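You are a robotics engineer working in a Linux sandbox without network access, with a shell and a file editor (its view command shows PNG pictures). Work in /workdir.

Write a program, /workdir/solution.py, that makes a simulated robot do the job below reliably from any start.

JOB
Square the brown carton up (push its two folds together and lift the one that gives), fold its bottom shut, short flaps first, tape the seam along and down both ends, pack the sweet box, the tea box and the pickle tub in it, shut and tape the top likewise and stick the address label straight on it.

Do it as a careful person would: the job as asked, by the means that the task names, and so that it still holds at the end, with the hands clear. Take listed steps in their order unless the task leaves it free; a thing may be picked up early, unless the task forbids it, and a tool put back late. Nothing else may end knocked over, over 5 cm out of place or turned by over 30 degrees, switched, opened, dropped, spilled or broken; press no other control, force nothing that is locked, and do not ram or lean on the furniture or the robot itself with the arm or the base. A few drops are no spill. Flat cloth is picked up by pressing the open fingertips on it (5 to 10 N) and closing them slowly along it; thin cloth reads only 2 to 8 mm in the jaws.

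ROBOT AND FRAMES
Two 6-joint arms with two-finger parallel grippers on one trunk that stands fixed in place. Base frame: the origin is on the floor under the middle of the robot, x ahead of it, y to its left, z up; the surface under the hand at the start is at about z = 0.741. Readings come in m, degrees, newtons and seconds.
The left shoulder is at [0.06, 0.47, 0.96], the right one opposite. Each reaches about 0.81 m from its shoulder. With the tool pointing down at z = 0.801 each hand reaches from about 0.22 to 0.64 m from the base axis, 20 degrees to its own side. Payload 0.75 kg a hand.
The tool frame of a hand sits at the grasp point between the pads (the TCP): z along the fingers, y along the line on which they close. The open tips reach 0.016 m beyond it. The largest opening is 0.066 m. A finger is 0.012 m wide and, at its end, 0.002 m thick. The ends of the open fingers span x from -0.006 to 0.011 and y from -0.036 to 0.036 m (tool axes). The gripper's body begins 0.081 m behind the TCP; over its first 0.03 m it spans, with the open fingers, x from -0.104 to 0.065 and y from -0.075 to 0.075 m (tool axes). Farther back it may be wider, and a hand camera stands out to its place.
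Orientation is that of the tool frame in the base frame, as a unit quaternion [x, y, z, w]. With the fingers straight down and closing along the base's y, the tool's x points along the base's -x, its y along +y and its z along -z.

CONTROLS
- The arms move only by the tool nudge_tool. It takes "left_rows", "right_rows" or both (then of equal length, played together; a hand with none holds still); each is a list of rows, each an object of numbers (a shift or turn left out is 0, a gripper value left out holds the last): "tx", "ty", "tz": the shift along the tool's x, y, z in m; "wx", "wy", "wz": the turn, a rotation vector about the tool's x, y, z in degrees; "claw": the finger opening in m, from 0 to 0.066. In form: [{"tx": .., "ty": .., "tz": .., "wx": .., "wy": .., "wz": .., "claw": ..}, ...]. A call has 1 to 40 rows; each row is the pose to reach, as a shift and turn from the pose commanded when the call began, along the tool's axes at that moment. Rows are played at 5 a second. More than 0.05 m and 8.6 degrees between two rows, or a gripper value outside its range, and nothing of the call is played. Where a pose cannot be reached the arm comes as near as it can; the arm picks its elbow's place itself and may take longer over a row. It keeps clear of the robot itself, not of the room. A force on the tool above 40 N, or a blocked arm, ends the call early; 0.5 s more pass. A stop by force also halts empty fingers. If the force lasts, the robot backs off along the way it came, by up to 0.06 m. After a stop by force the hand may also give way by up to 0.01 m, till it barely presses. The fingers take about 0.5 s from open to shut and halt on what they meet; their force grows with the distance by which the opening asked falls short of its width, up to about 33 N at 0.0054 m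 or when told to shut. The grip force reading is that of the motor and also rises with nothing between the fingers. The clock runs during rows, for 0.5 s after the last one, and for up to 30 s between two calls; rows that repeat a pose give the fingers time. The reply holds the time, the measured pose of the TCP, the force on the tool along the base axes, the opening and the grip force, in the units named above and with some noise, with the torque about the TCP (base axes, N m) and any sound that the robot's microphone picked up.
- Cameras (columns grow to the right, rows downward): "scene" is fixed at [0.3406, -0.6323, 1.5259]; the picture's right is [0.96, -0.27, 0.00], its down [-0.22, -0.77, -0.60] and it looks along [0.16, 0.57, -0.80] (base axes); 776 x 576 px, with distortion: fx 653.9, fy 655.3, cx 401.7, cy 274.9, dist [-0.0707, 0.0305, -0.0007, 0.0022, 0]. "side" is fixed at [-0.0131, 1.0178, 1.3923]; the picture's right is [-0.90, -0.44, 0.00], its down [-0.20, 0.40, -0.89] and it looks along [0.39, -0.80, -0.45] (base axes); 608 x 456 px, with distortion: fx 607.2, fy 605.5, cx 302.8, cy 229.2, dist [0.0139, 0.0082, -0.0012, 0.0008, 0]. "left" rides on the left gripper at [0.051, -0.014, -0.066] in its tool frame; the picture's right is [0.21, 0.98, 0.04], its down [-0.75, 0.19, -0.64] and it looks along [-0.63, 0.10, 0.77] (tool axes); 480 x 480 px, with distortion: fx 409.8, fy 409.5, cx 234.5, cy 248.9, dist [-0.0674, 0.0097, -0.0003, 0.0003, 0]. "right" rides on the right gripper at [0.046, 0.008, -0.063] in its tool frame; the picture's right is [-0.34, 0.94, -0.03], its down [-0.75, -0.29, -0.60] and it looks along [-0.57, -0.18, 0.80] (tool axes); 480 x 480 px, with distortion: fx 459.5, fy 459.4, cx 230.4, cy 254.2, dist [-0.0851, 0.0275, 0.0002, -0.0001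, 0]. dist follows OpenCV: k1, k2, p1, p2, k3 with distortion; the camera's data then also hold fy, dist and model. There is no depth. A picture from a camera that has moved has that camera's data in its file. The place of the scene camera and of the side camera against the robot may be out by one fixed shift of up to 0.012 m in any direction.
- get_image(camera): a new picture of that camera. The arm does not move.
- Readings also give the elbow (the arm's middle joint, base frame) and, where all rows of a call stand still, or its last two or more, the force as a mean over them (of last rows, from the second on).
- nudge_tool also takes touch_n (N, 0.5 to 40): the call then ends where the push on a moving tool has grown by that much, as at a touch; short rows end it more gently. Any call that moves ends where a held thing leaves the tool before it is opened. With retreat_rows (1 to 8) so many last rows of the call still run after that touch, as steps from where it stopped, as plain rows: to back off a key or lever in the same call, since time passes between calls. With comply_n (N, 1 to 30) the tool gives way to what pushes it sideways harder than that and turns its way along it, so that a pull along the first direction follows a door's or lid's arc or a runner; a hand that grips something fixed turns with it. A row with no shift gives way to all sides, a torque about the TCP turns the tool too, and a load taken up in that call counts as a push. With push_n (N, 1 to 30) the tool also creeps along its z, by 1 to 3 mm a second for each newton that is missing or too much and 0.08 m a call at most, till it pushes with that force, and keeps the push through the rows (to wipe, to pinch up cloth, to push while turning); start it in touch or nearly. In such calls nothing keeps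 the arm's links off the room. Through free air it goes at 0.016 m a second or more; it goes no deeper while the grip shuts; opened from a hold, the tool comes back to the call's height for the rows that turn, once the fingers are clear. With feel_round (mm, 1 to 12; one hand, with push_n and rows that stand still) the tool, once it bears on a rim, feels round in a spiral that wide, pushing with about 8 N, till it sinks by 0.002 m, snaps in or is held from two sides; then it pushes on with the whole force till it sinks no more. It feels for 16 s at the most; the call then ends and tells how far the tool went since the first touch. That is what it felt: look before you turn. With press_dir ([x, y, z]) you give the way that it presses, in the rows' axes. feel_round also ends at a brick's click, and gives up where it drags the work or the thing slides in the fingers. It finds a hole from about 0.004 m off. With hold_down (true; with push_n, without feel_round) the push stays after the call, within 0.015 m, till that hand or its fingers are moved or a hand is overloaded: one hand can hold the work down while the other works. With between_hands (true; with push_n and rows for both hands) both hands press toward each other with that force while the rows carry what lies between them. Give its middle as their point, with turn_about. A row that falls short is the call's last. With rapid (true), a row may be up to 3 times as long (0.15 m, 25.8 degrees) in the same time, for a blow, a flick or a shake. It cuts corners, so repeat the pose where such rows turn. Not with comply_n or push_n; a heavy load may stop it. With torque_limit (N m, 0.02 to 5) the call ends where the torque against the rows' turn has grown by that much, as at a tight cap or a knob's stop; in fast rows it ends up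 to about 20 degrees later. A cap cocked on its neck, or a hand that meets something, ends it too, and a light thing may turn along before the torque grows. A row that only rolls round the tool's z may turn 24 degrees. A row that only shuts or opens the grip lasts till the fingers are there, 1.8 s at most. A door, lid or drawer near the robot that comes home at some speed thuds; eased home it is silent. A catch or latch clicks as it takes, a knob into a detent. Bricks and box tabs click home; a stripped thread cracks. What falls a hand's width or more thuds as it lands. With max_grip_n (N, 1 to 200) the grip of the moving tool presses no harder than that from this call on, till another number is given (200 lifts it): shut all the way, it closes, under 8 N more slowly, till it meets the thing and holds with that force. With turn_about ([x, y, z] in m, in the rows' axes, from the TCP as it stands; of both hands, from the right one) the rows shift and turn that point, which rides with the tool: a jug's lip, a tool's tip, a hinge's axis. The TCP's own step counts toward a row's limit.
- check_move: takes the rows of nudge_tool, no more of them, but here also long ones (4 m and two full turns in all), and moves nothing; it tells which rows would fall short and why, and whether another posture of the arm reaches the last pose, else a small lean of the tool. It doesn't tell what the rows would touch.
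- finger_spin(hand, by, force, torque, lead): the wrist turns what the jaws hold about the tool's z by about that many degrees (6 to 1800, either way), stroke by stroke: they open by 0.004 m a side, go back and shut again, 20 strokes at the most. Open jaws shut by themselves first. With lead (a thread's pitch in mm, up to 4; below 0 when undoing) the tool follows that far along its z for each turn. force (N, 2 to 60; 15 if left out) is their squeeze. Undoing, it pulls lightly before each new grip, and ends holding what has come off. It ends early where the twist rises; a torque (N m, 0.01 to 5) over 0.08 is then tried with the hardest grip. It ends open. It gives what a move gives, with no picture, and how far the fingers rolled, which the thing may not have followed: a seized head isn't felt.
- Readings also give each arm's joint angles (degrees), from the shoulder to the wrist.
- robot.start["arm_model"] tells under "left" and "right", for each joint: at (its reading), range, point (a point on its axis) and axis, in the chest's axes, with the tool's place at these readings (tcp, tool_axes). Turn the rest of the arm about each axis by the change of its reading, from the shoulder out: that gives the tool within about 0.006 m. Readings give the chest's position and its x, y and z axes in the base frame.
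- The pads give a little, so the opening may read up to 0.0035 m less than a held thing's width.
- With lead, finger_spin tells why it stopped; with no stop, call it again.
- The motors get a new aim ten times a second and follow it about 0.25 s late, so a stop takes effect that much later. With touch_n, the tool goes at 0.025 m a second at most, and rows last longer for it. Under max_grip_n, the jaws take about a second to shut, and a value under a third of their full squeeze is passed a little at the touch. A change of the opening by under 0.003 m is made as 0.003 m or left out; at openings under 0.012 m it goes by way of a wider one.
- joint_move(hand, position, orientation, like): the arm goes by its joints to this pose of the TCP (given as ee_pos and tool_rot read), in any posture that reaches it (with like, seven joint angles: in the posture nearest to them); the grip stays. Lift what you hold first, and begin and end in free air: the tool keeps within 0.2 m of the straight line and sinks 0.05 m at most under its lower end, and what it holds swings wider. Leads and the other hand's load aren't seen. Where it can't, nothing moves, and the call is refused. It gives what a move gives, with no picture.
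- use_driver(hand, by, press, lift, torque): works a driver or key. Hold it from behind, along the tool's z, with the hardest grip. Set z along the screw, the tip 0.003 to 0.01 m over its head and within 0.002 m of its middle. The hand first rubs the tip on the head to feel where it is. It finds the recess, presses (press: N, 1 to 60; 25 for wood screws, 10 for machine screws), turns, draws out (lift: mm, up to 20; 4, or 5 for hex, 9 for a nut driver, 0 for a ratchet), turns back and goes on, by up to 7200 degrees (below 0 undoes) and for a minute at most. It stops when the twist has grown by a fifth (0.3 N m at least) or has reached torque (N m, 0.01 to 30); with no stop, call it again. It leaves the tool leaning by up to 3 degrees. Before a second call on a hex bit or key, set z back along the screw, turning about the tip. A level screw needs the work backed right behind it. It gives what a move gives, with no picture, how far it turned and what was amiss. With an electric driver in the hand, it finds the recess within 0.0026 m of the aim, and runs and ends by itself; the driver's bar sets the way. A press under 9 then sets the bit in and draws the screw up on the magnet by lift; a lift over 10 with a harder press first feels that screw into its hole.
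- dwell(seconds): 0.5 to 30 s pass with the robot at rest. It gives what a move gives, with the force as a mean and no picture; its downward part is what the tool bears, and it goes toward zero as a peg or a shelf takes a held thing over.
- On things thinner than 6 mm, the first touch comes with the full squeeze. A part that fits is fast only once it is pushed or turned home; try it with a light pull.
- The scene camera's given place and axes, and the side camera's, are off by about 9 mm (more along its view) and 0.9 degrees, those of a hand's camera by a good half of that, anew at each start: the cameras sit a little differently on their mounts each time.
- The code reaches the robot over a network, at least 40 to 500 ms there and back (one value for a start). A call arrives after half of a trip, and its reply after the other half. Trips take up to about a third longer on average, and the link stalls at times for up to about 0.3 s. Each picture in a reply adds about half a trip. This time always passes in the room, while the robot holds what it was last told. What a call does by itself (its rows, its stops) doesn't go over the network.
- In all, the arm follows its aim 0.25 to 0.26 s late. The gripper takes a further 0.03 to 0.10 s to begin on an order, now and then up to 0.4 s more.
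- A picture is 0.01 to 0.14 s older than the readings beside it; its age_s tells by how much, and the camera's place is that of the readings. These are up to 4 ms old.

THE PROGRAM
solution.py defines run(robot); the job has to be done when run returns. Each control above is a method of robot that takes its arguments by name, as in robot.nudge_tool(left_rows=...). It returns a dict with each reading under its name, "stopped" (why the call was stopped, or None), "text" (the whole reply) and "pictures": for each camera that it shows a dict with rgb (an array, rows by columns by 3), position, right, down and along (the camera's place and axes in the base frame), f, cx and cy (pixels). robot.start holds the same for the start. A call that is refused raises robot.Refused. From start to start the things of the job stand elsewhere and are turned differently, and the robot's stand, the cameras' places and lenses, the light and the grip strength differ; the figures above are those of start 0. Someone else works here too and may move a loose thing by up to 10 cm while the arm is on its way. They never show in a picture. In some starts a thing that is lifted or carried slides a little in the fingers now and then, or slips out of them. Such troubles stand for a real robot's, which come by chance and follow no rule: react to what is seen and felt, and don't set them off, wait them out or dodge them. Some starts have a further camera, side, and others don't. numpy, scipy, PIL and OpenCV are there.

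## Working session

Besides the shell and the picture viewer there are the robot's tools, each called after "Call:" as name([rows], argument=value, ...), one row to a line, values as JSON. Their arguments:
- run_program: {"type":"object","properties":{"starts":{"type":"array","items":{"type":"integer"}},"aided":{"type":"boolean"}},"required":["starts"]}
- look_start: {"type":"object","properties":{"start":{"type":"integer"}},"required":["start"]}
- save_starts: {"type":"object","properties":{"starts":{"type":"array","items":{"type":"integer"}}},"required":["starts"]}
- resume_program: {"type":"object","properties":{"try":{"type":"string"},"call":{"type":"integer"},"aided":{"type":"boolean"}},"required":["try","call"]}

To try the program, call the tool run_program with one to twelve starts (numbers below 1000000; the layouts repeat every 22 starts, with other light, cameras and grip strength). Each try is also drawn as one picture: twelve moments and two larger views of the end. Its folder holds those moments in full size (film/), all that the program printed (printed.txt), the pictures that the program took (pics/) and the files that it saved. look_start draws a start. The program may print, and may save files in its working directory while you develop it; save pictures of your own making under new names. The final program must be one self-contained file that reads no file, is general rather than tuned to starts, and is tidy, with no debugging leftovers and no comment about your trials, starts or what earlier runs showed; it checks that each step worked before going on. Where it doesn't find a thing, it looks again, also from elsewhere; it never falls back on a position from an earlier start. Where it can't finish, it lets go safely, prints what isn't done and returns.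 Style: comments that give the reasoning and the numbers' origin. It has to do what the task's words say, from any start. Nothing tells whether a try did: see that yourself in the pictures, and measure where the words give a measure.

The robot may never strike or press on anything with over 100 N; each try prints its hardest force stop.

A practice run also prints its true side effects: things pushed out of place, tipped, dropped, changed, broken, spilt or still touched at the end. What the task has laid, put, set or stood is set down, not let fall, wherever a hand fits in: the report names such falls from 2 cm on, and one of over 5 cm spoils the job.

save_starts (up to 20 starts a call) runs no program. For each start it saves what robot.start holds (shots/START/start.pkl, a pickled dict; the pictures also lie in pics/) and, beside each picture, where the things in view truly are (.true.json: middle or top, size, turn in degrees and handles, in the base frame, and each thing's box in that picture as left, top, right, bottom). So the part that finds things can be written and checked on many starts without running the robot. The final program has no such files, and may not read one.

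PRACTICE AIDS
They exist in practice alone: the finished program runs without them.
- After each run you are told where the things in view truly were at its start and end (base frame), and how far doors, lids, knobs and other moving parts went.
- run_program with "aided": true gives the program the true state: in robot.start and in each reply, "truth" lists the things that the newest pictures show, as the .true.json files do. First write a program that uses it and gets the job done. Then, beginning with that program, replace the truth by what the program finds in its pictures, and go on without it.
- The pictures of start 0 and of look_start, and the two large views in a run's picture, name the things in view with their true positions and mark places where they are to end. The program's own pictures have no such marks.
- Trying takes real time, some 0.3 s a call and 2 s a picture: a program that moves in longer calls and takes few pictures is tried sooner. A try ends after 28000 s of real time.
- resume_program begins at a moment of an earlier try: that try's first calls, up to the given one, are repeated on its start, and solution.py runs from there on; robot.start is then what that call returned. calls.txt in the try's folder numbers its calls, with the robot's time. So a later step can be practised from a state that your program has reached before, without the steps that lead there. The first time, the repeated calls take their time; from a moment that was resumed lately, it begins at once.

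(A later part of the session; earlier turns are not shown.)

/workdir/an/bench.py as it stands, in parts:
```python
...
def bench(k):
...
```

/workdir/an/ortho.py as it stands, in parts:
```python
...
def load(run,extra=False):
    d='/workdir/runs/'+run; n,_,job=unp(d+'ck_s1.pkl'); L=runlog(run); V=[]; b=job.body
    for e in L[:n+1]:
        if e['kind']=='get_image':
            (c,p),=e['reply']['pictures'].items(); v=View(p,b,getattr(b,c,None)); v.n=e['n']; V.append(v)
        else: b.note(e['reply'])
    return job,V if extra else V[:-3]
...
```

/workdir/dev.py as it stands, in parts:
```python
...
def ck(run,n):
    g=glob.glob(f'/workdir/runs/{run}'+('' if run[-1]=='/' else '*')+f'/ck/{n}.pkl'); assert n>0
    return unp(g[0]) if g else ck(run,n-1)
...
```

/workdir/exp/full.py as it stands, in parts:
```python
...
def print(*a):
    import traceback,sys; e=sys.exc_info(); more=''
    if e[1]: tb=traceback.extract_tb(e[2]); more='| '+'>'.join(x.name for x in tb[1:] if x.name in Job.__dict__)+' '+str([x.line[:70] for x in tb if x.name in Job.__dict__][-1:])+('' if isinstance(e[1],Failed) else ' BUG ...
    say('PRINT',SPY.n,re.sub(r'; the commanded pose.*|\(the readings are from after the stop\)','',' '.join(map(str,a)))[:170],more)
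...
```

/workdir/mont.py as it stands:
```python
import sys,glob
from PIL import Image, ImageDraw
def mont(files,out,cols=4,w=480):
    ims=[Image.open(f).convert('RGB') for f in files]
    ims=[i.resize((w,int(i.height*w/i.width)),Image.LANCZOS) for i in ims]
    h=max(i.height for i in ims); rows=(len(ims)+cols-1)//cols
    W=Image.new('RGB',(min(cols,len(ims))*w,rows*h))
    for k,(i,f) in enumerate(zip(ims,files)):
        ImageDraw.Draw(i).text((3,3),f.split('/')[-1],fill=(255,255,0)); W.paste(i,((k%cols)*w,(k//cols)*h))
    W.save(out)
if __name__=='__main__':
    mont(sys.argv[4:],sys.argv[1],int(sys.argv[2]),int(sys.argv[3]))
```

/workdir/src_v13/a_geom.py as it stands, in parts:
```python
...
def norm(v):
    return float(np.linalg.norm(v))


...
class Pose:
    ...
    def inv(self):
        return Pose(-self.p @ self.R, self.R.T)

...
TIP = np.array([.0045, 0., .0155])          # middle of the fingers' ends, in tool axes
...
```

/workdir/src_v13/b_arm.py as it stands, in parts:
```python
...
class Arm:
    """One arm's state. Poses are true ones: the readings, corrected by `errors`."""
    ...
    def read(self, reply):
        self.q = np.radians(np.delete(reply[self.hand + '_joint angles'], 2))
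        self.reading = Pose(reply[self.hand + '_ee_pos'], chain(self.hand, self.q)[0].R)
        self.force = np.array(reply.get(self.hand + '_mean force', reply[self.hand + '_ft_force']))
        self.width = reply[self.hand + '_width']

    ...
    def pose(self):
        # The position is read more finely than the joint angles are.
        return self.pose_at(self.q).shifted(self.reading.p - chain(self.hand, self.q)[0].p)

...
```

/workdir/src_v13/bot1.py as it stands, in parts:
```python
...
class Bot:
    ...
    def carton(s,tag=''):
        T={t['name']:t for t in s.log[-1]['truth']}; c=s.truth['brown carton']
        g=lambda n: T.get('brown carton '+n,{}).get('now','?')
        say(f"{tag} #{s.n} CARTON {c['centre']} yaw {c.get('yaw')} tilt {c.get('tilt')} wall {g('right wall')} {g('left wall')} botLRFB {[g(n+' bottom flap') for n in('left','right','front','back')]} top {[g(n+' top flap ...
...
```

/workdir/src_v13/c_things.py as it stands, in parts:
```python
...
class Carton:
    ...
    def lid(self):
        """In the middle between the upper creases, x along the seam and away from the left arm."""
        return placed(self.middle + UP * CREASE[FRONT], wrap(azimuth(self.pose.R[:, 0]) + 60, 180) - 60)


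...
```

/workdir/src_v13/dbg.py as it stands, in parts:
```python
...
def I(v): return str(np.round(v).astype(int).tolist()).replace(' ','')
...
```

```bash
cd /workdir; cat > an/nl.py <<'E'
from dev import *
for d in sorted(glob.glob('runs/'+sys.argv[1])):
    try: L=[e for e in pickle.load(open(d+'/log.pkl','rb')) if e['kind']=='nudge_tool']
    except Exception: continue
    for a,b,c in zip(L,L[1:],L[2:]):
        if len(c['kw'].get('left_rows',[]))==12 and 'right_rows' not in c['kw'] and 'left_rows' not in b['kw'] and len(a['kw'].get('right_rows',[]))>12 and 'left_rows' in a['kw']:
            T={t['name']:t for t in b['reply'].get('truth') or []}; C=T.get('brown carton')
            A=Arm('right'); A.errors=b['errors'][1]; A.read(b['reply'])
            z=(A.pose@TIP)[2]-C['centre'][2] if C else 0
            f=lambda e,h:I(np.array(e['reply'][h+'_ft_force']))
            print(d[5:],a['n'],len(a['kw']['right_rows']),f(a,'right'),f(b,'right'),round(norm(b['reply']['right_ft_force'])),'L',f(b,'left'),f(c,'left'),round(norm(c['reply']['left_ft_force'])),'z',round(z*1e3),(c['reply'].get('stopped') or '')[:30])
E
./py an/nl.py '07[3-7]*'
```

```text
073_start25 251 26 [-9,-8,20] [-6,-7,24] 25 L [-4,7,21] [-6,16,27] 32 z 57 
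073_start25 490 29 [-11,-15,25] [-10,-13,28] 32 L [-4,5,20] [-6,14,29] 33 z 57 
073_start26 257 27 [-8,-7,18] [-8,-8,22] 25 L [-6,12,22] [-7,17,28] 33 z 58 
073_start26 490 29 [-11,-13,24] [-12,-13,26] 31 L [-4,5,22] [-6,12,28] 31 z 58 
073_start27 216 26 [-8,-8,19] [-8,-6,22] 24 L [-4,9,22] [-8,18,27] 34 z 57 
073_start27 453 29 [-12,-14,23] [-8,-12,26] 30 L [-4,5,22] [-7,15,30] 34 z 57 
073_start33 263 26 [-7,-9,18] [-4,-7,23] 24 L [-5,9,23] [-4,16,27] 31 z 56 
073_start35 235 27 [-8,-8,18] [-4,-4,24] 24 L [-6,10,23] [-6,15,27] 31 z 54 
073_start35 482 29 [-12,-15,25] [-12,-14,29] 35 L [-5,5,20] [-8,15,29] 34 z 54 
073_start37 263 26 [-10,-11,20] [-9,-10,24] 27 L [-4,7,22] [-6,17,27] 32 z 55 
073_start37 498 29 [-10,-14,22] [-8,-12,25] 29 L [-5,6,20] [-6,15,29] 33 z 56 
073_start42 235 26 [-6,-8,21] [-5,-7,25] 27 L [-4,9,19] [-5,17,26] 31 z 55 
073_start42 474 29 [-13,-16,29] [-12,-15,31] 36 L [-3,6,19] [-8,20,30] 37 z 56 
076_start33 276 26 [-8,-11,19] [-4,-6,24] 25 L [-6,8,26] [-6,16,28] 33 z 56 
076_start38 275 26 [-9,-10,21] [-9,-12,24] 29 L [-6,10,24] [-8,21,29] 36 z 56 
076_start46 231 26 [-11,-13,23] [-9,-12,26] 30 L [-5,9,24] [-7,20,27] 34 z 55 
076_start46 511 15 [-10,-14,21] [-8,-13,30] 33 L [-1,0,19] [-6,16,27] 32 z 54 
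076_start51 293 26 [-11,-12,20] [-7,-9,24] 27 L [-4,9,24] [-9,20,28] 35 z 56 
076_start51 543 29 [-14,-16,25] [-11,-16,27] 33 L [-4,9,21] [-5,14,29] 32 z 56 
076_start56 291 27 [-7,-7,18] [-3,-4,22] 22 L [-4,6,21] [-6,15,27] 32 z 57 
077_start38 274 26 [-10,-11,20] [-8,-10,24] 28 L [-6,11,23] [-8,20,28] 35 z 56 
077_start38 366 15 [-8,-10,17] [-8,-9,25] 28 L [-3,6,24] [-8,19,28] 34 z 56 
077_start38 602 29 [-13,-18,28] [-11,-18,33] 39 L [-4,5,21] [-4,6,3] 8 z 57 stopped in row 2 (right hand):
077_start38 641 15 [-11,-16,23] [-10,-15,30] 35 L [0,0,20] [-7,14,29] 33 z 56 
077_start56 291 27 [-8,-8,19] [-5,-5,22] 23 L [-5,8,22] [-6,16,25] 31 z 56 
077_start56 370 15 [-8,-8,15] [-5,-6,23] 24 L [-4,6,25] [-9,18,26] 33 z 56 
077_start56 450 15 [-7,-9,17] [-5,-5,22] 23 L [-5,6,25] [-7,19,28] 35 z 56 
077_start56 534 15 [-7,-8,15] [-5,-5,22] 23 L [-3,5,24] [-7,14,27] 31 z 56 
077_start56 675 15 [-4,-5,14] [-3,-4,21] 22 L [-4,5,22] [-8,16,26] 31 z 56 
077_start56 756 15 [-8,-8,15] [-4,-4,22] 23 L [-6,11,25] [-9,19,28] 35 z 56 
077_start56 835 15 [-8,-6,16] [-5,-5,24] 25 L [-4,7,24] [-8,19,28] 35 z 56 
077_start56 1072 29 [-8,-9,22] [-9,-11,27] 30 L [-8,8,25] [-7,13,29] 32 z 56 
077_start56 1155 22 [-9,-11,20] [-7,-10,25] 28 L [-4,4,23] [-8,15,30] 35 z 56 
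077_start68 232 26 [-10,-12,22] [-6,-9,26] 28 L [-5,7,25] [-7,21,27] 35 z 56 
077_start68 315 26 [-8,-9,18] [-7,-8,25] 27 L [-5,8,25] [-6,20,27] 35 z 56 
077_start68 396 15 [-6,-10,17] [-4,-8,26] 27 L [-2,7,26] [-6,20,28] 35 z 56 
077_start68 670 15 [-10,-14,22] [-7,-11,28] 31 L [0,-1,21] [-2,4,29] 29 z 56 
077_start73 287 26 [-8,-9,20] [-8,-9,25] 28 L [-5,7,24] [-6,18,28] 34 z 56 
077_start73 549 29 [-14,-15,23] [-9,-15,27] 33 L [-6,9,22] [-7,18,31] 36 z 56 
077_start75 329 27 [-9,-7,18] [-10,-7,22] 25 L [-5,7,24] [-8,16,27] 33 z 59 
077_start75 578 29 [-12,-14,24] [-11,-13,29] 33 L [-6,5,22] [-7,12,30] 34 z 59 
077_start75 665 18 [-12,-14,24] [-9,-12,27] 31 L [-4,4,21] [-6,13,29] 32 z 59 
077_start76 299 27 [-8,-7,19] [-8,-6,24] 26 L [-4,4,21] [-8,19,25] 32 z 55 
077_start76 547 29 [-12,-13,22] [-10,-12,27] 32 L [-5,5,22] [-9,13,30] 34 z 54 
077_start77 286 26 [-7,-9,19] [-5,-7,24] 25 L [-3,4,20] [-6,18,26] 32 z 57 
077_start77 520 29 [-6,-10,21] [-9,-11,25] 29 L [-2,2,22] [-7,21,29] 36 z 57 
077_start86 342 27 [-8,-8,20] [-4,-6,24] 25 L [-3,7,21] [-4,16,26] 31 z 56 
077_start86 424 15 [-8,-9,20] [-5,-6,24] 26 L [-4,13,23] [-7,21,28] 36 z 57 
077_start86 507 15 [-8,-10,18] [-7,-7,25] 27 L [-2,6,24] [-6,20,26] 33 z 57 
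077_start86 590 15 [-7,-8,17] [-7,-7,25] 27 L [-3,7,22] [-6,17,25] 31 z 57 
077_start86 760 15 [-8,-9,18] [-5,-8,25] 26 L [-3,5,24] [-8,20,27] 35 z 57 
077_start87 255 26 [-9,-10,19] [-8,-9,23] 26 L [-5,7,23] [-5,18,26] 32 z 59 
077_start87 340 20 [-10,-10,20] [-6,-8,24] 26 L [-6,11,25] [-6,19,29] 35 z 59 
077_start87 581 29 [-14,-16,26] [-15,-17,32] 39 L [-5,8,22] [-2,5,3] 6 z 59 stopped in row 2 (right hand):
077_start87 621 15 [-12,-16,24] [-10,-14,28] 32 L [-2,3,20] [-5,13,28] 31 z 59 
```

```bash
cd /workdir; cat sm.sh; awk '/^(PRINT|TEXT|roller|share|STEP|taped|bare|watch|carton)/' runs/077_start56/printed.txt | head -5; sed -n 1,400p runs/077_start56/printed.txt | grep -n "" | sed -n 40,75p | cut -c1-220
```

```text
# sh sm.sh RUN [n]: summary: notable lines + last n lines of failed starts
for d in $(ls -d runs/$1* | sort -V); do echo "# $d $(grep '^--' $d/log.txt | tail -1)"; grep "^PRINT\|^WHY\|^EXC\|snap, \|stopped\|thud\|crack\|False" $d/log.txt | sed 's/; the commanded pose.*//; s/(the readings are from after the stop)//' | grep -v "^spot #\|^confirm #" | cut -c1-${2:-230}; done
```

```bash
cd /workdir; awk '/-- taping the bottom/{p=1} p' runs/077_start56/log.txt | head -50 | cut -c1-230; ./py an/calls.py 077_start56/ 340 372
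```

```text
-- taping the bottom
share 306 red 0.9 29 36 
roller 316 [74,-2,33] [0,2,1]
TEXT 321 ['heard: rip']
TEXT 323 ['heard: rip, rip, rip']
TEXT 328 ['heard: rip, rip, rip, rip']
TEXT 329 ['heard: rip']
TEXT 331 ['heard: rip']
TEXT 332 ['heard: rip']
TEXT 333 ['heard: snap']
track #352 v3 1s share 0.48 moved [0,-4,-2] 0 corner 88 flaps [90,62] | ERR [1,1,0] 0.0 true corner 88 tilt 0 flaps [90,90]
track #359 v3 1s share 0.45 moved [0,0,0] -0 corner 88 flaps [73,75,90,62] | ERR [2,0,-1] 0.0 true corner 88 tilt 0 flaps [90,90,90,90]
track #367 v2 0s share 0.55 moved [0,-1,1] -0 corner 87 flaps [49] | ERR [2,0,0] -0.2 true corner 88 tilt 0 flaps [90]
track #378 v2 0s share 0.56 moved [-2,2,2] 0 corner 90 flaps [] | ERR [0,2,2] -0.0 true corner 88 tilt 0 flaps []
confirm #382 tape gun True ERR [0,-5] 0
share 385 red 0.79 28 36 
roller 395 [75,-2,33] [0,7,-3]
TEXT 400 ['heard: rip']
TEXT 401 ['heard: rip']
TEXT 402 ['heard: rip, rip']
TEXT 407 ['heard: rip, rip, rip, rip']
TEXT 410 ['heard: rip']
TEXT 411 ['heard: rip']
TEXT 412 ['heard: snap']
track #432 v3 1s share 0.51 moved [3,-3,-2] 0 corner 87 flaps [90,62] | ERR [2,1,-1] -0.1 true corner 88 tilt 0 flaps [90,90]
track #439 v3 1s share 0.43 moved [0,0,0] 0 corner 88 flaps [72,61,90,62] | ERR [2,0,-1] -0.0 true corner 88 tilt 0 flaps [90,90,90,90]
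track #447 v2 0s share 0.54 moved [-1,-1,2] 0 corner 89 flaps [49] | ERR [1,1,1] 0.1 true corner 88 tilt 0 flaps [90]
track #458 v2 0s share 0.56 moved [-1,1,0] -0 corner 90 flaps [] | ERR [0,2,2] -0.2 true corner 87 tilt 0 flaps []
confirm #462 tape gun True ERR [0,-6] 1
share 465 red 0.81 30 36 
REFUSED joint_move it found no way there; nothing moved
roller 476 [72,-1,34] [0,3,-3]
TEXT 481 ['heard: rip']
TEXT 483 ['heard: rip, rip, rip']
TEXT 488 ['heard: rip, rip, rip, rip']
TEXT 489 ['heard: rip']
TEXT 491 ['heard: rip']
TEXT 492 ['heard: rip']
TEXT 496 ['heard: snap']
REFUSED joint_move it found no way there; nothing moved
track #516 v3 1s share 0.50 moved [3,-3,-2] 0 corner 87 flaps [90,62] | ERR [1,1,-1] -0.0 true corner 87 tilt 0 flaps [90,90]
track #523 v3 1s share 0.49 moved [0,0,0] -0 corner 87 flaps [80,72,96,62] | ERR [2,1,0] -0.2 true corner 87 tilt 0 flaps [90,90,90,90]
track #531 v2 0s share 0.55 moved [-1,0,1] 0 corner 88 flaps [48] | ERR [1,1,0] -0.1 true corner 87 tilt 0 flaps [90]
track #542 v2 0s share 0.59 moved [-1,1,1] 0 corner 90 flaps [] | ERR [0,2,2] -0.1 true corner 87 tilt 0 flaps []
confirm #546 tape gun True ERR [0,-7] -0
share 549 red 0.74 30 36 
REFUSED joint_move it found no way there; nothing moved
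roller 560 [73,-1,33] [0,2,-4]
TEXT 565 ['heard: rip']
TEXT 567 ['heard: rip, rip, rip']
340 n r2 [561,-558,761] F[-2,0,-1] w22  
341 n r4 [563,-558,751] F[-8,3,3] w22  
342 n r4 [562,-558,745] F[-4,3,3] w42  
343 n r6 [544,-608,842] F[1,0,-3] w42  
344 n l4 [312,445,1149] F[0,0,0] w66  
345 j l0 [347,48,1097] F[-5,5,-3] w66  
346 d  
347 g left C[389,-143,864] y-34 t90 w88 [90,90,90,90]  
348 n r4 [544,-608,842] F[0,0,-4] w66 C[389,-143,864] y-34 t90 w88 [90,90,90,90]  
349 j r0 [338,-192,1096] F[5,1,2] w66 C[389,-143,864] y-34 t90 w88 [90,90,90,90]  
350 d C[389,-143,864] y-34 t90 w88 [90,90,90,90]  
351 g right C[389,-143,864] y-34 t90 w88 [90,90,90,90]  
352 g scene C[389,-143,864] y-34 t90 w88 [90,90,90,90]  
353 j l0 [349,45,1096] F[-5,6,-3] w66 C[389,-143,864] y-34 t90 w88 [90,90,90,90]  
354 d C[389,-143,864] y-34 t90 w88 [90,90,90,90]  
355 g left C[389,-143,864] y-34 t90 w88 [90,90,90,90]  
356 j r0 [337,-194,1094] F[5,2,2] w66 C[389,-143,864] y-34 t90 w88 [90,90,90,90]  
357 d C[389,-143,864] y-34 t90 w88 [90,90,90,90]  
358 g right C[389,-143,864] y-34 t90 w88 [90,90,90,90]  
359 g scene C[389,-143,864] y-34 t90 w88 [90,90,90,90]  
360 n l4 [348,44,1096] F[-5,4,-3] w0 C[389,-143,864] y-34 t90 w88 [90,90,90,90]  
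361 j l0 [418,9,968] F[1,-1,2] w0 C[389,-143,864] y-34 t90 w88 [90,90,90,90]  
362 n l15 [396,-24,919] F[-4,8,2] w0 r15 [337,-195,1092] F[4,2,2] w66 C[389,-143,864] y-34 t90 w88 [90,90,90,90]  
363 n l3 [396,-24,919] F[-4,7,21] w0 C[388,-143,864] y-34 t90 w88 [90,90,90,90]  
364 j r0 [336,-195,1092] F[1,2,0] w66 C[388,-143,864] y-34 t90 w88 [90,90,90,90]  
365 d C[388,-143,864] y-34 t90 w88 [90,90,90,90]  
366 g right C[388,-143,864] y-34 t90 w88 [90,90,90,90]  
367 g scene C[388,-143,864] y-34 t90 w88 [90,90,90,90]  
368 n r4 [337,-196,1093] F[3,2,0] w0 C[388,-143,864] y-34 t90 w88 [90,90,90,90]  
369 j r0 [380,-111,955] F[0,-1,2] w0 C[388,-143,864] y-34 t90 w88 [90,90,90,90]  
370 n l15 [398,-21,919] F[-4,6,25] w0 r15 [400,-79,920] F[-8,-8,15] w0 C[390,-140,864] y-34 t90 w88 [90,90,90,90]  
371 n r2 [400,-79,920] F[-5,-6,23] w0 C[391,-140,864] y-34 t90 w88 [90,90,90,90]  
372 n l12 [386,-40,919] F[-9,18,26] w48 C[391,-139,864] y-34 t90 w88 [90,90,90,90]  
```

```bash
cd /workdir; grep -n "def watch" -A48 src/e_find.py; grep -n "def track" -A62 src/d_sight.py
```

```text
195:    def watch(self, arms, shift=.015, corners=None, flaps=None):
196-        """Find the carton with the scene camera and those of the given arms; failing that, from other sides and farther round."""
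197-        for distance, swerve, dip in ((.36, 0, 55), (.42, 30, 50), (.5, -20, 60)):
198-            views = []
199-            for arm in arms:
200-                with suppress(NoRoom):
201-                    views.append(self.sight.look(arm, self.carton.middle + .02 * UP, distance, swerve, dip))
202-            if self.track(views + self.sight.overview(), shift, corners, flaps):
203-                return self.carton
204-            shift = min(4 * shift, .11)
205-        raise Failed('the carton is not to be seen as it should be')
206-
207-    def shows_bare(self, views, normal, spots):
208-        """Whether one of the spots, in the lid's axes, looks like the card beside it in each view. Tape is yellower, or it shines."""
209-        lid = self.carton.lid
210-        rows, seen = [lid @ (spots + EY * y) for y in (0, -.05, .05)], [np.full(len(spots), np.nan)]
211-        for view in views:
212-            if unit(view.pose.p - rows[0].mean(0)) @ lid.R @ normal > .2:
213-                on, *beside = (self.sight.tones(view, row) for row in rows)
214-                yellower, lighter = np.fmax(*((on - card)[:, 1:].sum(1) for card in beside)), np.fmin(*((on - card)[:, 0] for card in beside))
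215-                seen.append(np.fmax(yellower + np.maximum(lighter, 0), lighter / 2))
216-        # Bare card varies by up to 0.05; tape gives 0.6, and still 0.12 where a sheen cancels its colour.
217-        return (np.fmax.reduce(seen) < .09).any()
218-
219-    def taped(self):
220-        """Whether no bare spot is to be seen along the seam or down its ends, if need be from a second side."""
221-        faces, views = [(UP, block(np.linspace(-.09, .09, 13), (0,), (BOARD / 2 + .001,)))], []
222-        faces += [(end * EX, block((end * (END + .001),), (0,), (-.013, -.02, -.027, -.034))) for end in (-1, 1)]
223-        for distance, turn, dip in ((.3, 0, 42), (.24, -25, 58)):
224-            for arm, end, swerve in ((self.body.left, -1, 15), (self.body.right, 1, -55)):
225-                with suppress(NoRoom):
226-                    views.append(self.sight.look(arm, self.carton.lid @ [end * .08, 0, -.01], distance, swerve + turn, dip))
227-            if not any(self.shows_bare(views, *face) for face in faces):
228-                return True
229-        return False
230-
231-    def find_roller(self, view, guess):
232-        """The middle of the gun's roller near the guess, both in the lid's axes, from a view along the seam; or None.
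233-
234-        The tape runs down round the roller, so it shows as an orange band with a square lower end.
235-        """
236-        steps = np.arange(-60, 61) * .001
237-        tones = view.tones_at(view.pixels(self.carton.lid @ (guess + block((0,), steps, steps)))) - self.sight.casts[view.arm] - CARD_TONE
238-        orange = np.nan_to_num(np.sign(tones[:, 1:].sum(1) - .28)).reshape(len(steps), -1).astype(np.float32)
239-        orange = cv2.morphologyEx(orange, cv2.MORPH_CLOSE, np.ones((1, 9)))     # across the roller's highlight
240-        wide, high, rim = 51, round(2000 * ROLLER_RADIUS), 6       # mm
241-        band = np.pad(np.ones((wide, high), np.float32), ((rim, rim), (rim, 0)), constant_values=-1)
242-        _, match, _, (z, y) = cv2.minMaxLoc(cv2.matchTemplate(orange, band, cv2.TM_CCORR) / band.size)
243-        return guess + [0, steps[y + rim + wide // 2], steps[z + rim + high // 2]] if match > .5 else None
```

```bash
cd /workdir; sed -n 150,194p src/e_find.py; grep -n "^class \|    def \|^def " src/d_sight.py; grep -n "def spanning" -A12 src/f_moves.py;  grep -n "def steadying" -A8 src/f_moves.py; grep -h "flaps \[[0-9]*,[0-9]*\] |" runs/077*/log.txt | grep "flaps \[9[0-9],\|flaps \[[5-8][0-9],\|flaps \[[0-9]*,[5-9][0-9]\]" | cut -c1-150 | awk '{print $2,$6,$13,$NF}' | tr '\n' ';'
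```

```text
            looks += [(hand, np.array([x, y * SIDE[hand.hand], self.height]), .45, swerve, 60)
                      for x, y, swerve in ((.42, .2, -20), (.55, .1, 20), (.35, .05, 0), (.5, .4, 0), (.4, .6, 0))]
        for look in looks:
            with suppress(NoRoom):
                views = [self.sight.look(*look), *views[:1]]
                if self.spot(thing, views + self.sight.overview()):
                    return
        raise Failed(f'the {thing.name} is nowhere to be seen')

    def track(self, views, shift=.015, corners=None, flaps=None):
        """Fit the carton's place to the views; also its corner, within (least, most), and some flaps, each near one of its given angles."""
        last, flaps = self.carton, flaps or {}
        unsure = [4 + list(last.flaps).index(key) for key in flaps]
        sure = [k for k in range(12) if k not in unsure]

        def carton_at(x):
            carton = last.at(last.pose, x[3])
            carton.pose = carton.pose.shifted(level(last.middle - carton.middle)).turned(UP, x[2], last.middle).shifted([x[0], x[1], x[4]])
            carton.flaps.update(zip(flaps, x[5:]))
            return carton

        def shape(x):
            return carton_at(x).boxes()

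        def ranked(seeds, spans, count, only):
            return [x for x, _ in sorted((search(views, shape, x, spans, count, only=only) for x in seeds), key=lambda found: -found[1])]

        def refined(x, only):
            x = ranked([x], .35 * spans, 7, only)[0]
            for k, angles in enumerate(flaps.values()):
                swing = np.eye(len(x))[5 + k]
                found = [search(views, shape, x + swing * (angle - angles[0]), 9 * swing, 11, only=[unsure[k]]) for angle in angles]
                # A flap that is seen edge on gives no evidence, so the first angle holds unless another is clearly better.
                x = max(found, key=lambda fit: fit[1] + 8 * (fit is found[0]))[0]
            return polish(views, shape, x, [*spans[:4], .002] + [5] * len(flaps), reaches=(5, 3, 2))[:2]

        low, high = corners or (last.corner, last.corner)
        x = np.array([0, 0, 0, (low + high) / 2, 0, *(angles[0] for angles in flaps.values())])
        spans = np.array([.016, .016, 7, min(8, (high - low) / 2), 0] + [0] * len(flaps))
        n = int(np.ceil(shift / .016))
        seeds = around(x, spans, [n, n, min(n, 3), int((high - low) / 16.1) + 1] + [1] * (len(x) - 4))
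        x, share = max((refined(x, only) for only in [None] + [sure] * bool(flaps) for x in ranked(seeds, spans, 7, only)[:3]), key=lambda fit: fit[1])
        self.share = share
        return self.enter_carton(carton_at(x)) if share > .33 else None

5:def told_pose(picture):
9:class View:
12:    def __init__(self, picture, body, arm=None):
25:    def place(self):
31:    def pixels(self, points):
40:    def ground(self, pixels, height):
46:    def tones_at(self, pixels):
51:    def sees(self, points, boxes=(), margin=.003):
58:def warm(tones):
63:def pale(tones):
68:def rim(half_x, half_y):
79:class Edges:
83:    def __init__(self, view, plates, reach, looks=warm, only=None):
112:    def points(self, plates):
116:    def shifts(self, plates):
119:    def match(self):
127:    def misses(self, plates):
130:    def hits(self, plates):
133:    def share(self, plates):
140:def search(views, shape, x, spans, count, looks=warm, only=None):
158:def scan(views, shape, seeds, spans, looks=warm):
160:    def best(places, spans, keep):
166:def around(x, spans, counts):
171:def polish(views, shape, x, spans, looks=warm, only=None, reaches=(7, 4, 2)):
179:        def misses(change):
192:def fit_outline(sightings, corners, faint, x, doubt, blinds):
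205:    def misses(change):
223:class Sight:
226:    def __init__(self, body):
232:    def picture(self, arm=None):
239:    def overview(self):
243:    def look(self, arm, target, distance, swerve=0., dip=60., roll=None):
260:    def tones(self, view, points):
264:    def learn_casts(self, views, card):
270:    def coloured(self, view, colour, bar):
288:    def share(self, view, colour, points):
293:    def patches(self, view, colour, bar, height):
318:def spanning(lid):
319-    return pressing_lid(lid, 'left', -.075, 0, .048, (58, 52), (90, 80), (180,))
320-
321-
322-def steadying(lid):
323-    return pressing_lid(lid, 'left', 0, .055, .05, (52, 45))
324-
325-
326-# ------------------------------------------------------------------------ turning over
327-
328-def axle_way(start, goal):
329-    """The poses of the axle about which the carton is turned over; with each, how far it has rolled and the right hand's dip."""
330-    below, above = start.lid.shifted(-UP * (CREASE[FRONT] + .01)), goal.lid.shifted(-UP * (CREASE[FRONT] - .01))
322:def steadying(lid):
323-    return pressing_lid(lid, 'left', 0, .055, .05, (52, 45))
324-
325-
326-# ------------------------------------------------------------------------ turning over
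327-
328-def axle_way(start, goal):
329-    """The poses of the axle about which the carton is turned over; with each, how far it has rolled and the right hand's dip."""
330-    below, above = start.lid.shifted(-UP * (CREASE[FRONT] + .01)), goal.lid.shifted(-UP * (CREASE[FRONT] - .01))
#348 0.40 [81,45] [90,90];#431 0.41 [81,79] [90,90];#726 0.48 [85,77] [90,90];#352 0.48 [90,62] [90,90];#432 0.51 [90,62] [90,90];#516 0.50 [90,62] [90,90];#601 0.50 [90,62] [90,90];#738 0.55 [90,61] [90,90];#817 0.53 [90,61] [90,90];#899 0.53 [90,88] [90,90];#1137 0.52 [73,61] [90,90];#1220 0.41 [72,86] [90,90];#297 0.51 [88,67] [90,90];#378 0.52 [89,67] [90,90];#460 0.53 [89,86] [90,90];#734 0.35 [87,68] [90,90];#355 0.49 [93,95] [90,90];#614 0.36 [92,87] [90,90];#394 0.53 [78,72] [90,90];#647 0.48 [73,61] [90,90];#738 0.46 [72,71] [90,90];#371 0.41 [72,71] [90,90];#616 0.39 [73,85] [90,90];#350 0.43 [72,77] [90,90];#584 0.39 [73,86] [90,90];#406 0.47 [84,65] [90,90];#489 0.48 [89,65] [90,90];#572 0.49 [89,65] [90,90];#742 0.50 [73,66] [90,90];#322 0.47 [73,66] [90,90];#404 0.43 [84,87] [90,90];#685 0.45 [74,85] [90,90];
```

```bash
cd /workdir; ls runs/077_start56/p | sed -n 1,200p | tr '\n' ' ' | cut -c1-900; python3 mont.py v/a.png 3 480 runs/077_start56/p/*347* runs/077_start56/p/*351* runs/077_start56/p/*352*
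```

```text
001_scene.png 002_scene.png 005_left.png 008_right.png 009_scene.png 012_right.png 015_right.png 018_right.png 021_right.png 024_right.png 027_right.png 030_right.png 031_scene.png 034_left.png 037_left.png 041_left.png 045_left.png 048_left.png 051_left.png 054_left.png 055_scene.png 058_left.png 061_left.png 064_left.png 067_left.png 070_left.png 085_left.png 088_left.png 1014_left.png 1026_left.png 1029_right.png 1030_scene.png 103_left.png 1046_left.png 1047_scene.png 1067_right.png 1068_scene.png 106_left.png 1079_right.png 1080_scene.png 1084_right.png 1087_right.png 1098_left.png 1132_left.png 1136_right.png 1137_scene.png 1140_left.png 1143_right.png 1144_scene.png 1151_right.png 1152_scene.png 1162_right.png 1163_scene.png 1167_right.png 1170_right.png 1180_left.png 1215_left.png 1219_right.png 1220_scene.png 1223_left.png 1226_right.png 1229_left.png 1230_scene.png 1263_right.p
```

View /workdir/v/a.png

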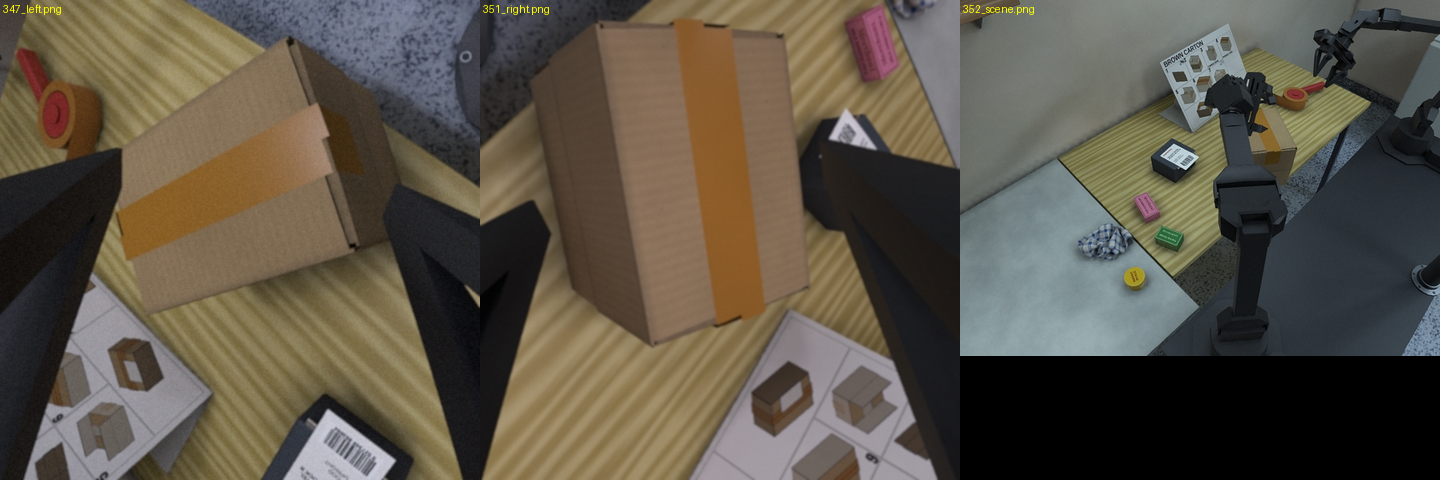

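```bash
cd /workdir; grep -n "def pressing_lid" -A12 src/f_moves.py; grep -A3 "^PRINT 584" runs/077_start87/log.txt | cut -c1-200; grep -A3 "^PRINT 605" runs/077_start38/log.txt | cut -c1-200;  grep -h "^roller" runs/077*/log.txt | awk '{print $NF}' | tr '\n' ' '; ./py an/calls.py 077_start68/ 626 636 top
```

```text
265:def pressing_lid(lid, hand, x, y, opening, dips, swerves=(0, 20, 40, -20), rolls=(0, 180)):
266-    """Both fingertips on the shut lid; with no swerve, from the hand's own side."""
267-    presses = [(abs(swerve - swerves[0]) * 1e-4 + roll * 2e-5 + k * .003,
268-                with_tip(lid @ [x, y, BOARD / 2], lid.R @ pointing(heading(SIDE[hand] * (swerve - 90)), dip, roll)))
269-               for swerve in swerves for roll in rolls for k, dip in enumerate(dips)]
270-    return Move(hand, opening, [(cost, [lifted(press, .035), press]) for cost, press in presses], CARD)
271-
272-
273-# ------------------------------------------------------------------------ taping
274-
275-# In the gun's axes: the middle of its roller, and the hand's hold. The hand slants so far along the
276-# handle that this rests against it before the gun's half kilogram has turned it by 2 degrees between the pads.
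277-ROLLER, ROLLER_RADIUS = np.array([.140, -.049, .029]), .012
PRINT 584 Trouble with shutting the top: a move was stopped: stopped in row 5 (left hand): the force on the tool passed its limit at 40 N  | shut>shut_long ['body.move(left, rows[-1], claw=.048, rest=
track #603 v3 3s share 0.53 moved [3,-18,2] 3 corner 90 flaps [53,54,44,44] | ERR [1,0,1] 0.1 true corner 89 tilt 0 flaps [51,52,88,88]
track #610 v3 1s share 0.55 moved [0,0,0] -0 corner 90 flaps [42,35,53,53] | ERR [2,0,0] 0.1 true corner 89 tilt 0 flaps [88,88,52,51]
track #618 v2 0s share 0.68 moved [1,1,-2] 0 corner 90 flaps [49] | ERR [2,1,-1] 0.1 true corner 89 tilt 0 flaps [51]
PRINT 605 Trouble with shutting the top: a move was stopped: stopped in row 6 (left hand): the force on the tool passed its limit at 40 N  | shut>shut_long ['body.move(left, rows[-1], claw=.048, rest=
track #623 v3 3s share 0.47 moved [5,-15,3] 3 corner 90 flaps [53,53,53,40] | ERR [2,0,0] 0.1 true corner 89 tilt 0 flaps [52,53,88,88]
track #630 v3 1s share 0.47 moved [0,0,0] 0 corner 90 flaps [45,54,54,53] | ERR [2,0,0] 0.1 true corner 89 tilt 0 flaps [88,88,53,52]
track #638 v2 0s share 0.66 moved [0,2,-2] 0 corner 90 flaps [50] | ERR [2,2,-2] 0.2 true corner 89 tilt 0 flaps [51]
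[0,2,3] [0,4,3] [0,-7,-3] [0,2,1] [0,7,-3] [0,3,-3] [0,2,-4] [0,-2,-4] [0,2,-1] [0,11,-4] [0,4,-3] [0,2,-2] [0,-4,2] [0,-3,4] [0,-9,2] [0,-1,3] [0,-3,-1] [0,-4,3] [0,5,-2] [0,4,-8] [0,4,-9] [0,0,3] [0,-6,3] [0,3,5] [0,-4,6] [0,-6,2] [0,-5,2] [0,-5,1] [0,-9,3] [0,-1,2] [0,2,2] [0,-1,1] 626 j r0 [270,-264,1032] F[3,1,2] w66 C[353,-226,798] y155 t90 w? [90,90,-42,90]  
627 d C[353,-226,798] y155 t90 w? [90,90,-42,90]  
628 g right C[353,-226,798] y155 t90 w? [90,90,-42,90]  
629 g scene C[353,-226,798] y155 t90 w? [90,90,-42,90]  
630 n r4 [271,-265,1032] F[3,1,1] w0 C[353,-226,798] y155 t90 w? [90,90,-42,90]  
631 j r0 [318,-300,987] F[1,-1,3] w0 C[353,-226,798] y155 t90 w? [90,90,-42,90]  
632 j r0 [286,-284,898] F[0,1,2] w0 C[353,-226,798] y155 t90 w? [90,90,-42,90]  
633 n l29 [328,-107,854] F[-1,1,3] w0 r29 [342,-165,855] F[0,1,2] w0 C[353,-226,798] y156 t90 w? [90,90,90,90]  stopped in row 29 (right hand): the force on the tool passed its limit
634 n r2 [342,-165,855] F[4,2,2] w0 C[353,-226,798] y156 t90 w? [90,90,90,90]  
635 n r4 [341,-164,855] F[2,2,2] w25 C[353,-226,798] y156 t90 w? [90,90,90,90]  
636 n r4 [341,-183,878] F[3,3,-1] w25 C[353,-226,798] y156 t90 w88 [90,90,62,90]  
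```

```bash
cd /workdir; ./py an/hover.py '077*' | head -50
```

```text
077_start38/ 308 [68,0,35] [74,-10,37] cam [-147,-28,55]
077_start38/ 392 [59,10,38] [75,-9,37] cam [-145,-26,55]
077_start38/ 686 [70,-8,31] [74,-10,37] cam [-146,-26,54]
077_start56/ 316 [73,1,35] [74,-11,36] cam [-153,-21,55]
077_start56/ 395 [75,6,32] [75,-12,37] cam [-151,-17,55]
077_start56/ 476 [70,2,32] [72,-10,37] cam [-151,-18,55]
077_start56/ 560 [72,3,30] [73,-10,37] cam [-151,-17,55]
077_start56/ 701 [74,-2,32] [75,-10,37] cam [-156,-22,55]
077_start56/ 781 [70,3,33] [71,-12,36] cam [-152,-17,55]
077_start56/ 861 [71,14,32] [74,-9,36] cam [-151,-19,55]
077_start56/ 1098 [71,1,29] [73,-11,36] cam [-159,-16,57]
077_start56/ 1180 [73,1,31] [73,-10,35] cam [-154,-13,56]
077_start68/ 257 [69,-7,37] [74,-11,38] cam [-144,-17,46]
077_start68/ 340 [71,0,37] [76,-11,39] cam [-145,-17,47]
077_start68/ 421 [73,-7,39] [76,-12,40] cam [-142,-13,44]
077_start68/ 695 [70,1,37] [74,-8,38] cam [-149,-14,46]
077_start73/ 312 [73,-10,35] [75,-13,37] cam [-137,-10,47]
077_start73/ 574 [72,-7,37] [74,-10,37] cam [-140,-7,50]
077_start75/ 358 [72,0,33] [74,-11,38] cam [-150,-9,47]
077_start75/ 607 [71,5,27] [73,-10,37] cam [-160,7,46]
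077_start75/ 698 [73,4,25] [73,-10,38] cam [-151,-5,46]
077_start76/ 334 [76,4,35] [74,-9,38] cam [-146,-15,58]
077_start76/ 579 [68,-2,33] [74,-9,38] cam [-150,-12,60]
077_start77/ 311 [72,3,42] [72,-9,39] cam [-145,-13,45]
077_start77/ 545 [70,-3,41] [73,-9,38] cam [-147,-5,46]
077_start86/ 368 [71,-4,38] [75,-10,37] cam [-159,-10,58]
077_start86/ 450 [67,-4,38] [76,-10,38] cam [-157,-7,58]
077_start86/ 533 [70,-6,40] [76,-10,39] cam [-158,-7,58]
077_start86/ 616 [66,-12,40] [74,-11,38] cam [-157,-7,58]
077_start87/ 280 [75,1,35] [74,-10,37] cam [-138,-10,50]
077_start87/ 366 [73,3,35] [75,-9,36] cam [-140,-8,50]
077_start87/ 647 [72,3,32] [73,-10,36] cam [-141,-10,52]
```

```bash
cd /workdir; for v in $(ls -d src_v* | sort -V); do echo $v $(grep -c "max(out, .06)" $v/f_moves.py); done; cat > an/nl2.py <<'E'
from dev import *
for d in sorted(glob.glob('runs/'+sys.argv[1])):
    try: L=[e for e in pickle.load(open(d+'/log.pkl','rb')) if e['kind']=='nudge_tool']
    except Exception: continue
    for a,b in zip(L,L[1:]):
        if len(a['kw'].get('right_rows',[]))>24 and len(a['kw'].get('left_rows',[]))>24 and a['reply']['right_width']<.004 and a['reply']['left_width']<.004 and a['reply']['left_ft_force'][2]>15 or 'force' in (a['reply'].get('stopped') or '') and len(a['kw'].get('right_rows',[]))>24:
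            job=ck(d[5:]+'/',a['n'])[2]; lid=job.bench.carton.lid
            A=Arm('right'); A.errors=a['errors'][1]; A.read(a['reply']); F=np.array(a['reply']['right_ft_force'])
            print(d[5:],a['n'],job.bench.carton.upper,I(lid.inv()@A.pose@TIP*1e3),I(F@lid.R),round(norm(F)),I(A.pose.R[:,2]@lid.R*100),(a['reply'].get('stopped') or '')[:30])
E
./py an/nl2.py '07[67]*'
```

```text
src_v11 1
src_v12 1
src_v13 1
076_start33 276 -1 [-37,-18,5] [-2,-13,19] 23 [-26,52,-82] 
076_start38 275 -1 [-37,-17,10] [-3,-13,21] 25 [-26,52,-81] 
076_start46 231 -1 [-36,-19,9] [-4,-16,23] 28 [-26,52,-81] 
076_start46 473 1 [-38,-22,9] [0,0,2] 2 [-27,51,-82] stopped in row 29 (right hand)
076_start51 293 -1 [-38,-17,9] [-5,-15,20] 26 [-26,52,-81] 
076_start51 543 1 [-40,-21,6] [-6,-20,25] 33 [-27,51,-82] 
076_start56 291 -1 [-36,-16,8] [-2,-10,18] 21 [-26,53,-81] 
077_start38 274 -1 [-38,-17,9] [-3,-14,20] 25 [-26,52,-81] 
077_start38 602 1 [-38,-20,10] [-4,-22,28] 36 [-31,59,-75] 
077_start56 291 -1 [-36,-16,8] [-1,-11,19] 22 [-25,52,-81] 
077_start56 1072 1 [-37,-18,7] [-2,-12,22] 26 [-26,52,-82] 
077_start68 232 -1 [-38,-18,8] [-4,-15,22] 27 [-26,52,-81] 
077_start68 315 -1 [-39,-19,5] [-3,-11,18] 21 [-26,52,-82] 
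077_start68 633 1 [-36,-21,8] [-1,1,2] 3 [-27,52,-81] stopped in row 29 (right hand)
077_start73 287 -1 [-39,-19,7] [-3,-12,20] 23 [-26,52,-81] 
077_start73 549 1 [-38,-21,7] [-8,-19,23] 31 [-27,51,-82] 
077_start75 329 -1 [-38,-17,9] [-4,-10,18] 22 [-26,52,-81] 
077_start75 578 1 [-36,-18,10] [-3,-18,24] 30 [-30,60,-75] 
077_start76 299 -1 [-37,-18,9] [-3,-10,19] 22 [-26,52,-81] 
077_start76 547 1 [-37,-17,9] [-3,-17,22] 28 [-26,52,-82] 
077_start77 286 -1 [-36,-19,5] [-4,-11,19] 22 [-26,52,-82] 
077_start77 520 1 [-36,-19,5] [-1,-12,21] 24 [-26,52,-82] 
077_start86 342 -1 [-36,-16,9] [-2,-11,20] 23 [-25,53,-81] 
077_start87 255 -1 [-38,-18,8] [-3,-13,19] 24 [-26,52,-81] 
077_start87 581 1 [-40,-21,9] [-6,-21,26] 34 [-27,52,-81] 
```

```bash
cd /workdir; ./py an/calls.py 077_start86/ 636 660 gun | cut -c1-200 | awk 'NR<8 || /gun/' | head -14; sed -n '/^PRINT 640/,$p' runs/077_start86/log.txt | head -24 | cut -c1-200; ls runs/077_start86/p | awk -F_ '$1>640 && $1<700' | tr '\n' ' '; tail -12 runs/077_start86/printed.txt | cut -c1-300; ls runs/077_start86
```

```text
636 n l10 [418,-43,964] F[9,-10,1] w48 C[339,-194,857] y-34 t90 w88 [90,?,90,90] gun[205,-2,1016] y-33 t91  
637 j l0 [303,455,1141] F[2,-2,4] w48 C[339,-194,857] y-34 t90 w88 [90,?,90,90] gun[205,-2,1016] y-33 t91  
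638 j r0 [195,-24,1156] F[-1,0,-7] w23 C[339,-194,857] y-34 t90 w88 [90,?,90,90] gun[211,-56,1146] y-34 t91  
639 j r0 [442,-359,1086] F[6,5,-1] w23 C[339,-194,857] y-34 t90 w88 [90,?,90,90] gun[416,-377,1070] y-138 t80  
640 j r0 [383,-506,959] F[-1,4,-3] w0 C[339,-194,857] y-34 t90 w? [90,?,90,90] gun[247,-691,759] y75 t176 thud stopped (right hand): the held thing left the tool; the commanded pose
641 n r2 [383,-511,961] F[-1,1,-1] w0 C[339,-194,857] y-34 t90 w? [90,?,90,90] gun[246,-692,758] y74 t175  
642 n r4 [383,-511,961] F[-2,1,-2] w25 C[339,-194,857] y-34 t90 w? [90,?,90,90] gun[247,-692,758] y74 t176  
643 n r4 [390,-511,991] F[-3,0,-3] w25 C[339,-194,857] y-34 t90 w? [90,?,90,90] gun[247,-692,758] y74 t176  
644 n r7 [393,-509,1057] F[-4,0,-3] w25 C[339,-194,857] y-34 t90 w? [?,?,90,90] gun[245,-692,758] y74 t175  
645 n r4 [393,-509,1058] F[-3,0,-3] w66 C[339,-194,857] y-34 t90 w? [?,?,90,90] gun[246,-692,758] y74 t176  
646 j r0 [243,-552,979] F[3,-2,2] w66 C[339,-194,857] y-34 t90 w? [?,?,90,?] gun[245,-693,758] y74 t176  
647 d C[339,-194,857] y-34 t90 w? [?,?,90,?] gun[243,-692,758] y74 t174  
648 g right C[339,-194,857] y-34 t90 w? [?,?,90,?] gun[244,-692,758] y74 t176  
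649 g scene C[339,-194,857] y-34 t90 w? [?,?,90,?] gun[243,-692,758] y74 t174  
PRINT 640 the tape gun slipped out of the hand; trying again | lay_strip>put_back ['self.body.begin(Move(arm.hand, arm.width, [(0, [over, low])], touches=']
spot #649 tape gun False
spot #653 tape gun False
spot #657 tape gun False
spot #661 tape gun False
spot #665 tape gun False
spot #669 tape gun False
spot #673 tape gun False
spot #678 tape gun False
spot #682 tape gun False
spot #686 tape gun False
spot #690 tape gun True ERR [-66,34] 14
confirm #694 tape gun False
spot #699 tape gun False
spot #704 tape gun True ERR [9,8] -18
confirm #708 tape gun False
spot #713 tape gun True ERR [3,-7] -15
confirm #717 tape gun True ERR [-22,14] -3
confirm #720 tape gun True ERR [-38,20] 3
confirm #723 tape gun False
spot #728 tape gun False
spot #733 tape gun True ERR [7,9] -17
PRINT 733 Trouble with taping the bottom: the tape gun is not where it seems to be | tape>persist>lay_strip>take_gun>approach ["raise Failed(f'the {thing.name} is not where it seems to be')"]
track #742 v3 0s share 0.50 moved [1,-2,-1] 0 corner 89 flaps [73,66] | ERR [1,0,-1] -0.0 true corner 88 tilt 0 flaps [90,90]
648_right.png 649_scene.png 652_right.png 653_scene.png 656_right.png 657_scene.png 660_right.png 661_scene.png 664_right.png 665_scene.png 668_right.png 669_scene.png 672_right.png 673_scene.png 677_left.png 678_scene.png 681_left.png 682_scene.png 685_left.png 686_scene.png 689_left.png 690_scene.png 694_right.png 698_right.png 699_scene.png calls.txt
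ck
ck_s0.pkl
ck_s1.pkl
ck_s2.pkl
ck_s3.pkl
ck_s4.pkl
ck_s5.pkl
ck_s6.pkl
ck_s7.pkl
film
film.png
log.pkl
log.txt
p
pics
printed.txt
solution.py
tr
```

```bash
cd /workdir; grep -H "slipped out\|left the tool" runs/*/log.txt | grep -v "^.*TEXT.*left the tool.*PRINT" | cut -c6-190 | tail -30; ls -d runs/06* runs/07* | wc -l
```

```text
016_start0/log.txt:TEXT 43 ['stopped in row 12 (left hand): the held thing left the tool; the commanded pose is now the measured one']
060_start13/log.txt:TEXT 62 ['stopped in row 6 (left hand): the held thing left the tool; the commanded pose is now the measured one']
063_start16/log.txt:TEXT 217 ['heard: rip, snap', 'stopped in row 22 (right hand): the held thing left the tool; the commanded pose is now the measured one']
069_start13/log.txt:TEXT 79 ['stopped in row 6 (left hand): the held thing left the tool; the commanded pose is now the measured one']
069_start13/log.txt:PRINT 79 the sweet box slipped out of the hand; trying again
072_start15/log.txt:TEXT 478 ['stopped in row 5 (left hand): the held thing left the tool; the commanded pose is now the measured one']
072_start15/log.txt:PRINT 478 the tea box slipped out of the hand; trying again | put_in>take ['body.move(arm, [over, above])']
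073_start33/log.txt:TEXT 501 ['stopped in row 6 (right hand): the held thing left the tool; the commanded pose is now the measured one']
073_start33/log.txt:PRINT 501 the tape gun slipped out of the hand; trying again | lay_strip>take_gun ['body.move(right, over, step=.015)']
073_start46/log.txt:TEXT 232 ['stopped in row 19 (right hand): the held thing left the tool; the commanded pose is now the measured one']
076_start33/log.txt:TEXT 474 ['stopped (right hand): the held thing left the tool; the commanded pose is now the measured one']
076_start33/log.txt:PRINT 474 the tape gun slipped out of the hand; trying again | lay_strip>put_back ['self.body.begin(Move(arm.hand, arm.width, [(0, [over, low])], touches=']
077_start75/log.txt:TEXT 73 ['stopped in row 6 (left hand): the held thing left the tool; the commanded pose is now the measured one']
077_start75/log.txt:PRINT 73 the sweet box slipped out of the hand; trying again | take ['body.move(arm, [over, above])']
077_start86/log.txt:TEXT 640 ['heard: thud', 'stopped (right hand): the held thing left the tool; the commanded pose is now the measured one']
077_start86/log.txt:PRINT 640 the tape gun slipped out of the hand; trying again | lay_strip>put_back ['self.body.begin(Move(arm.hand, arm.width, [(0, [over, low])], touches=']
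72
```

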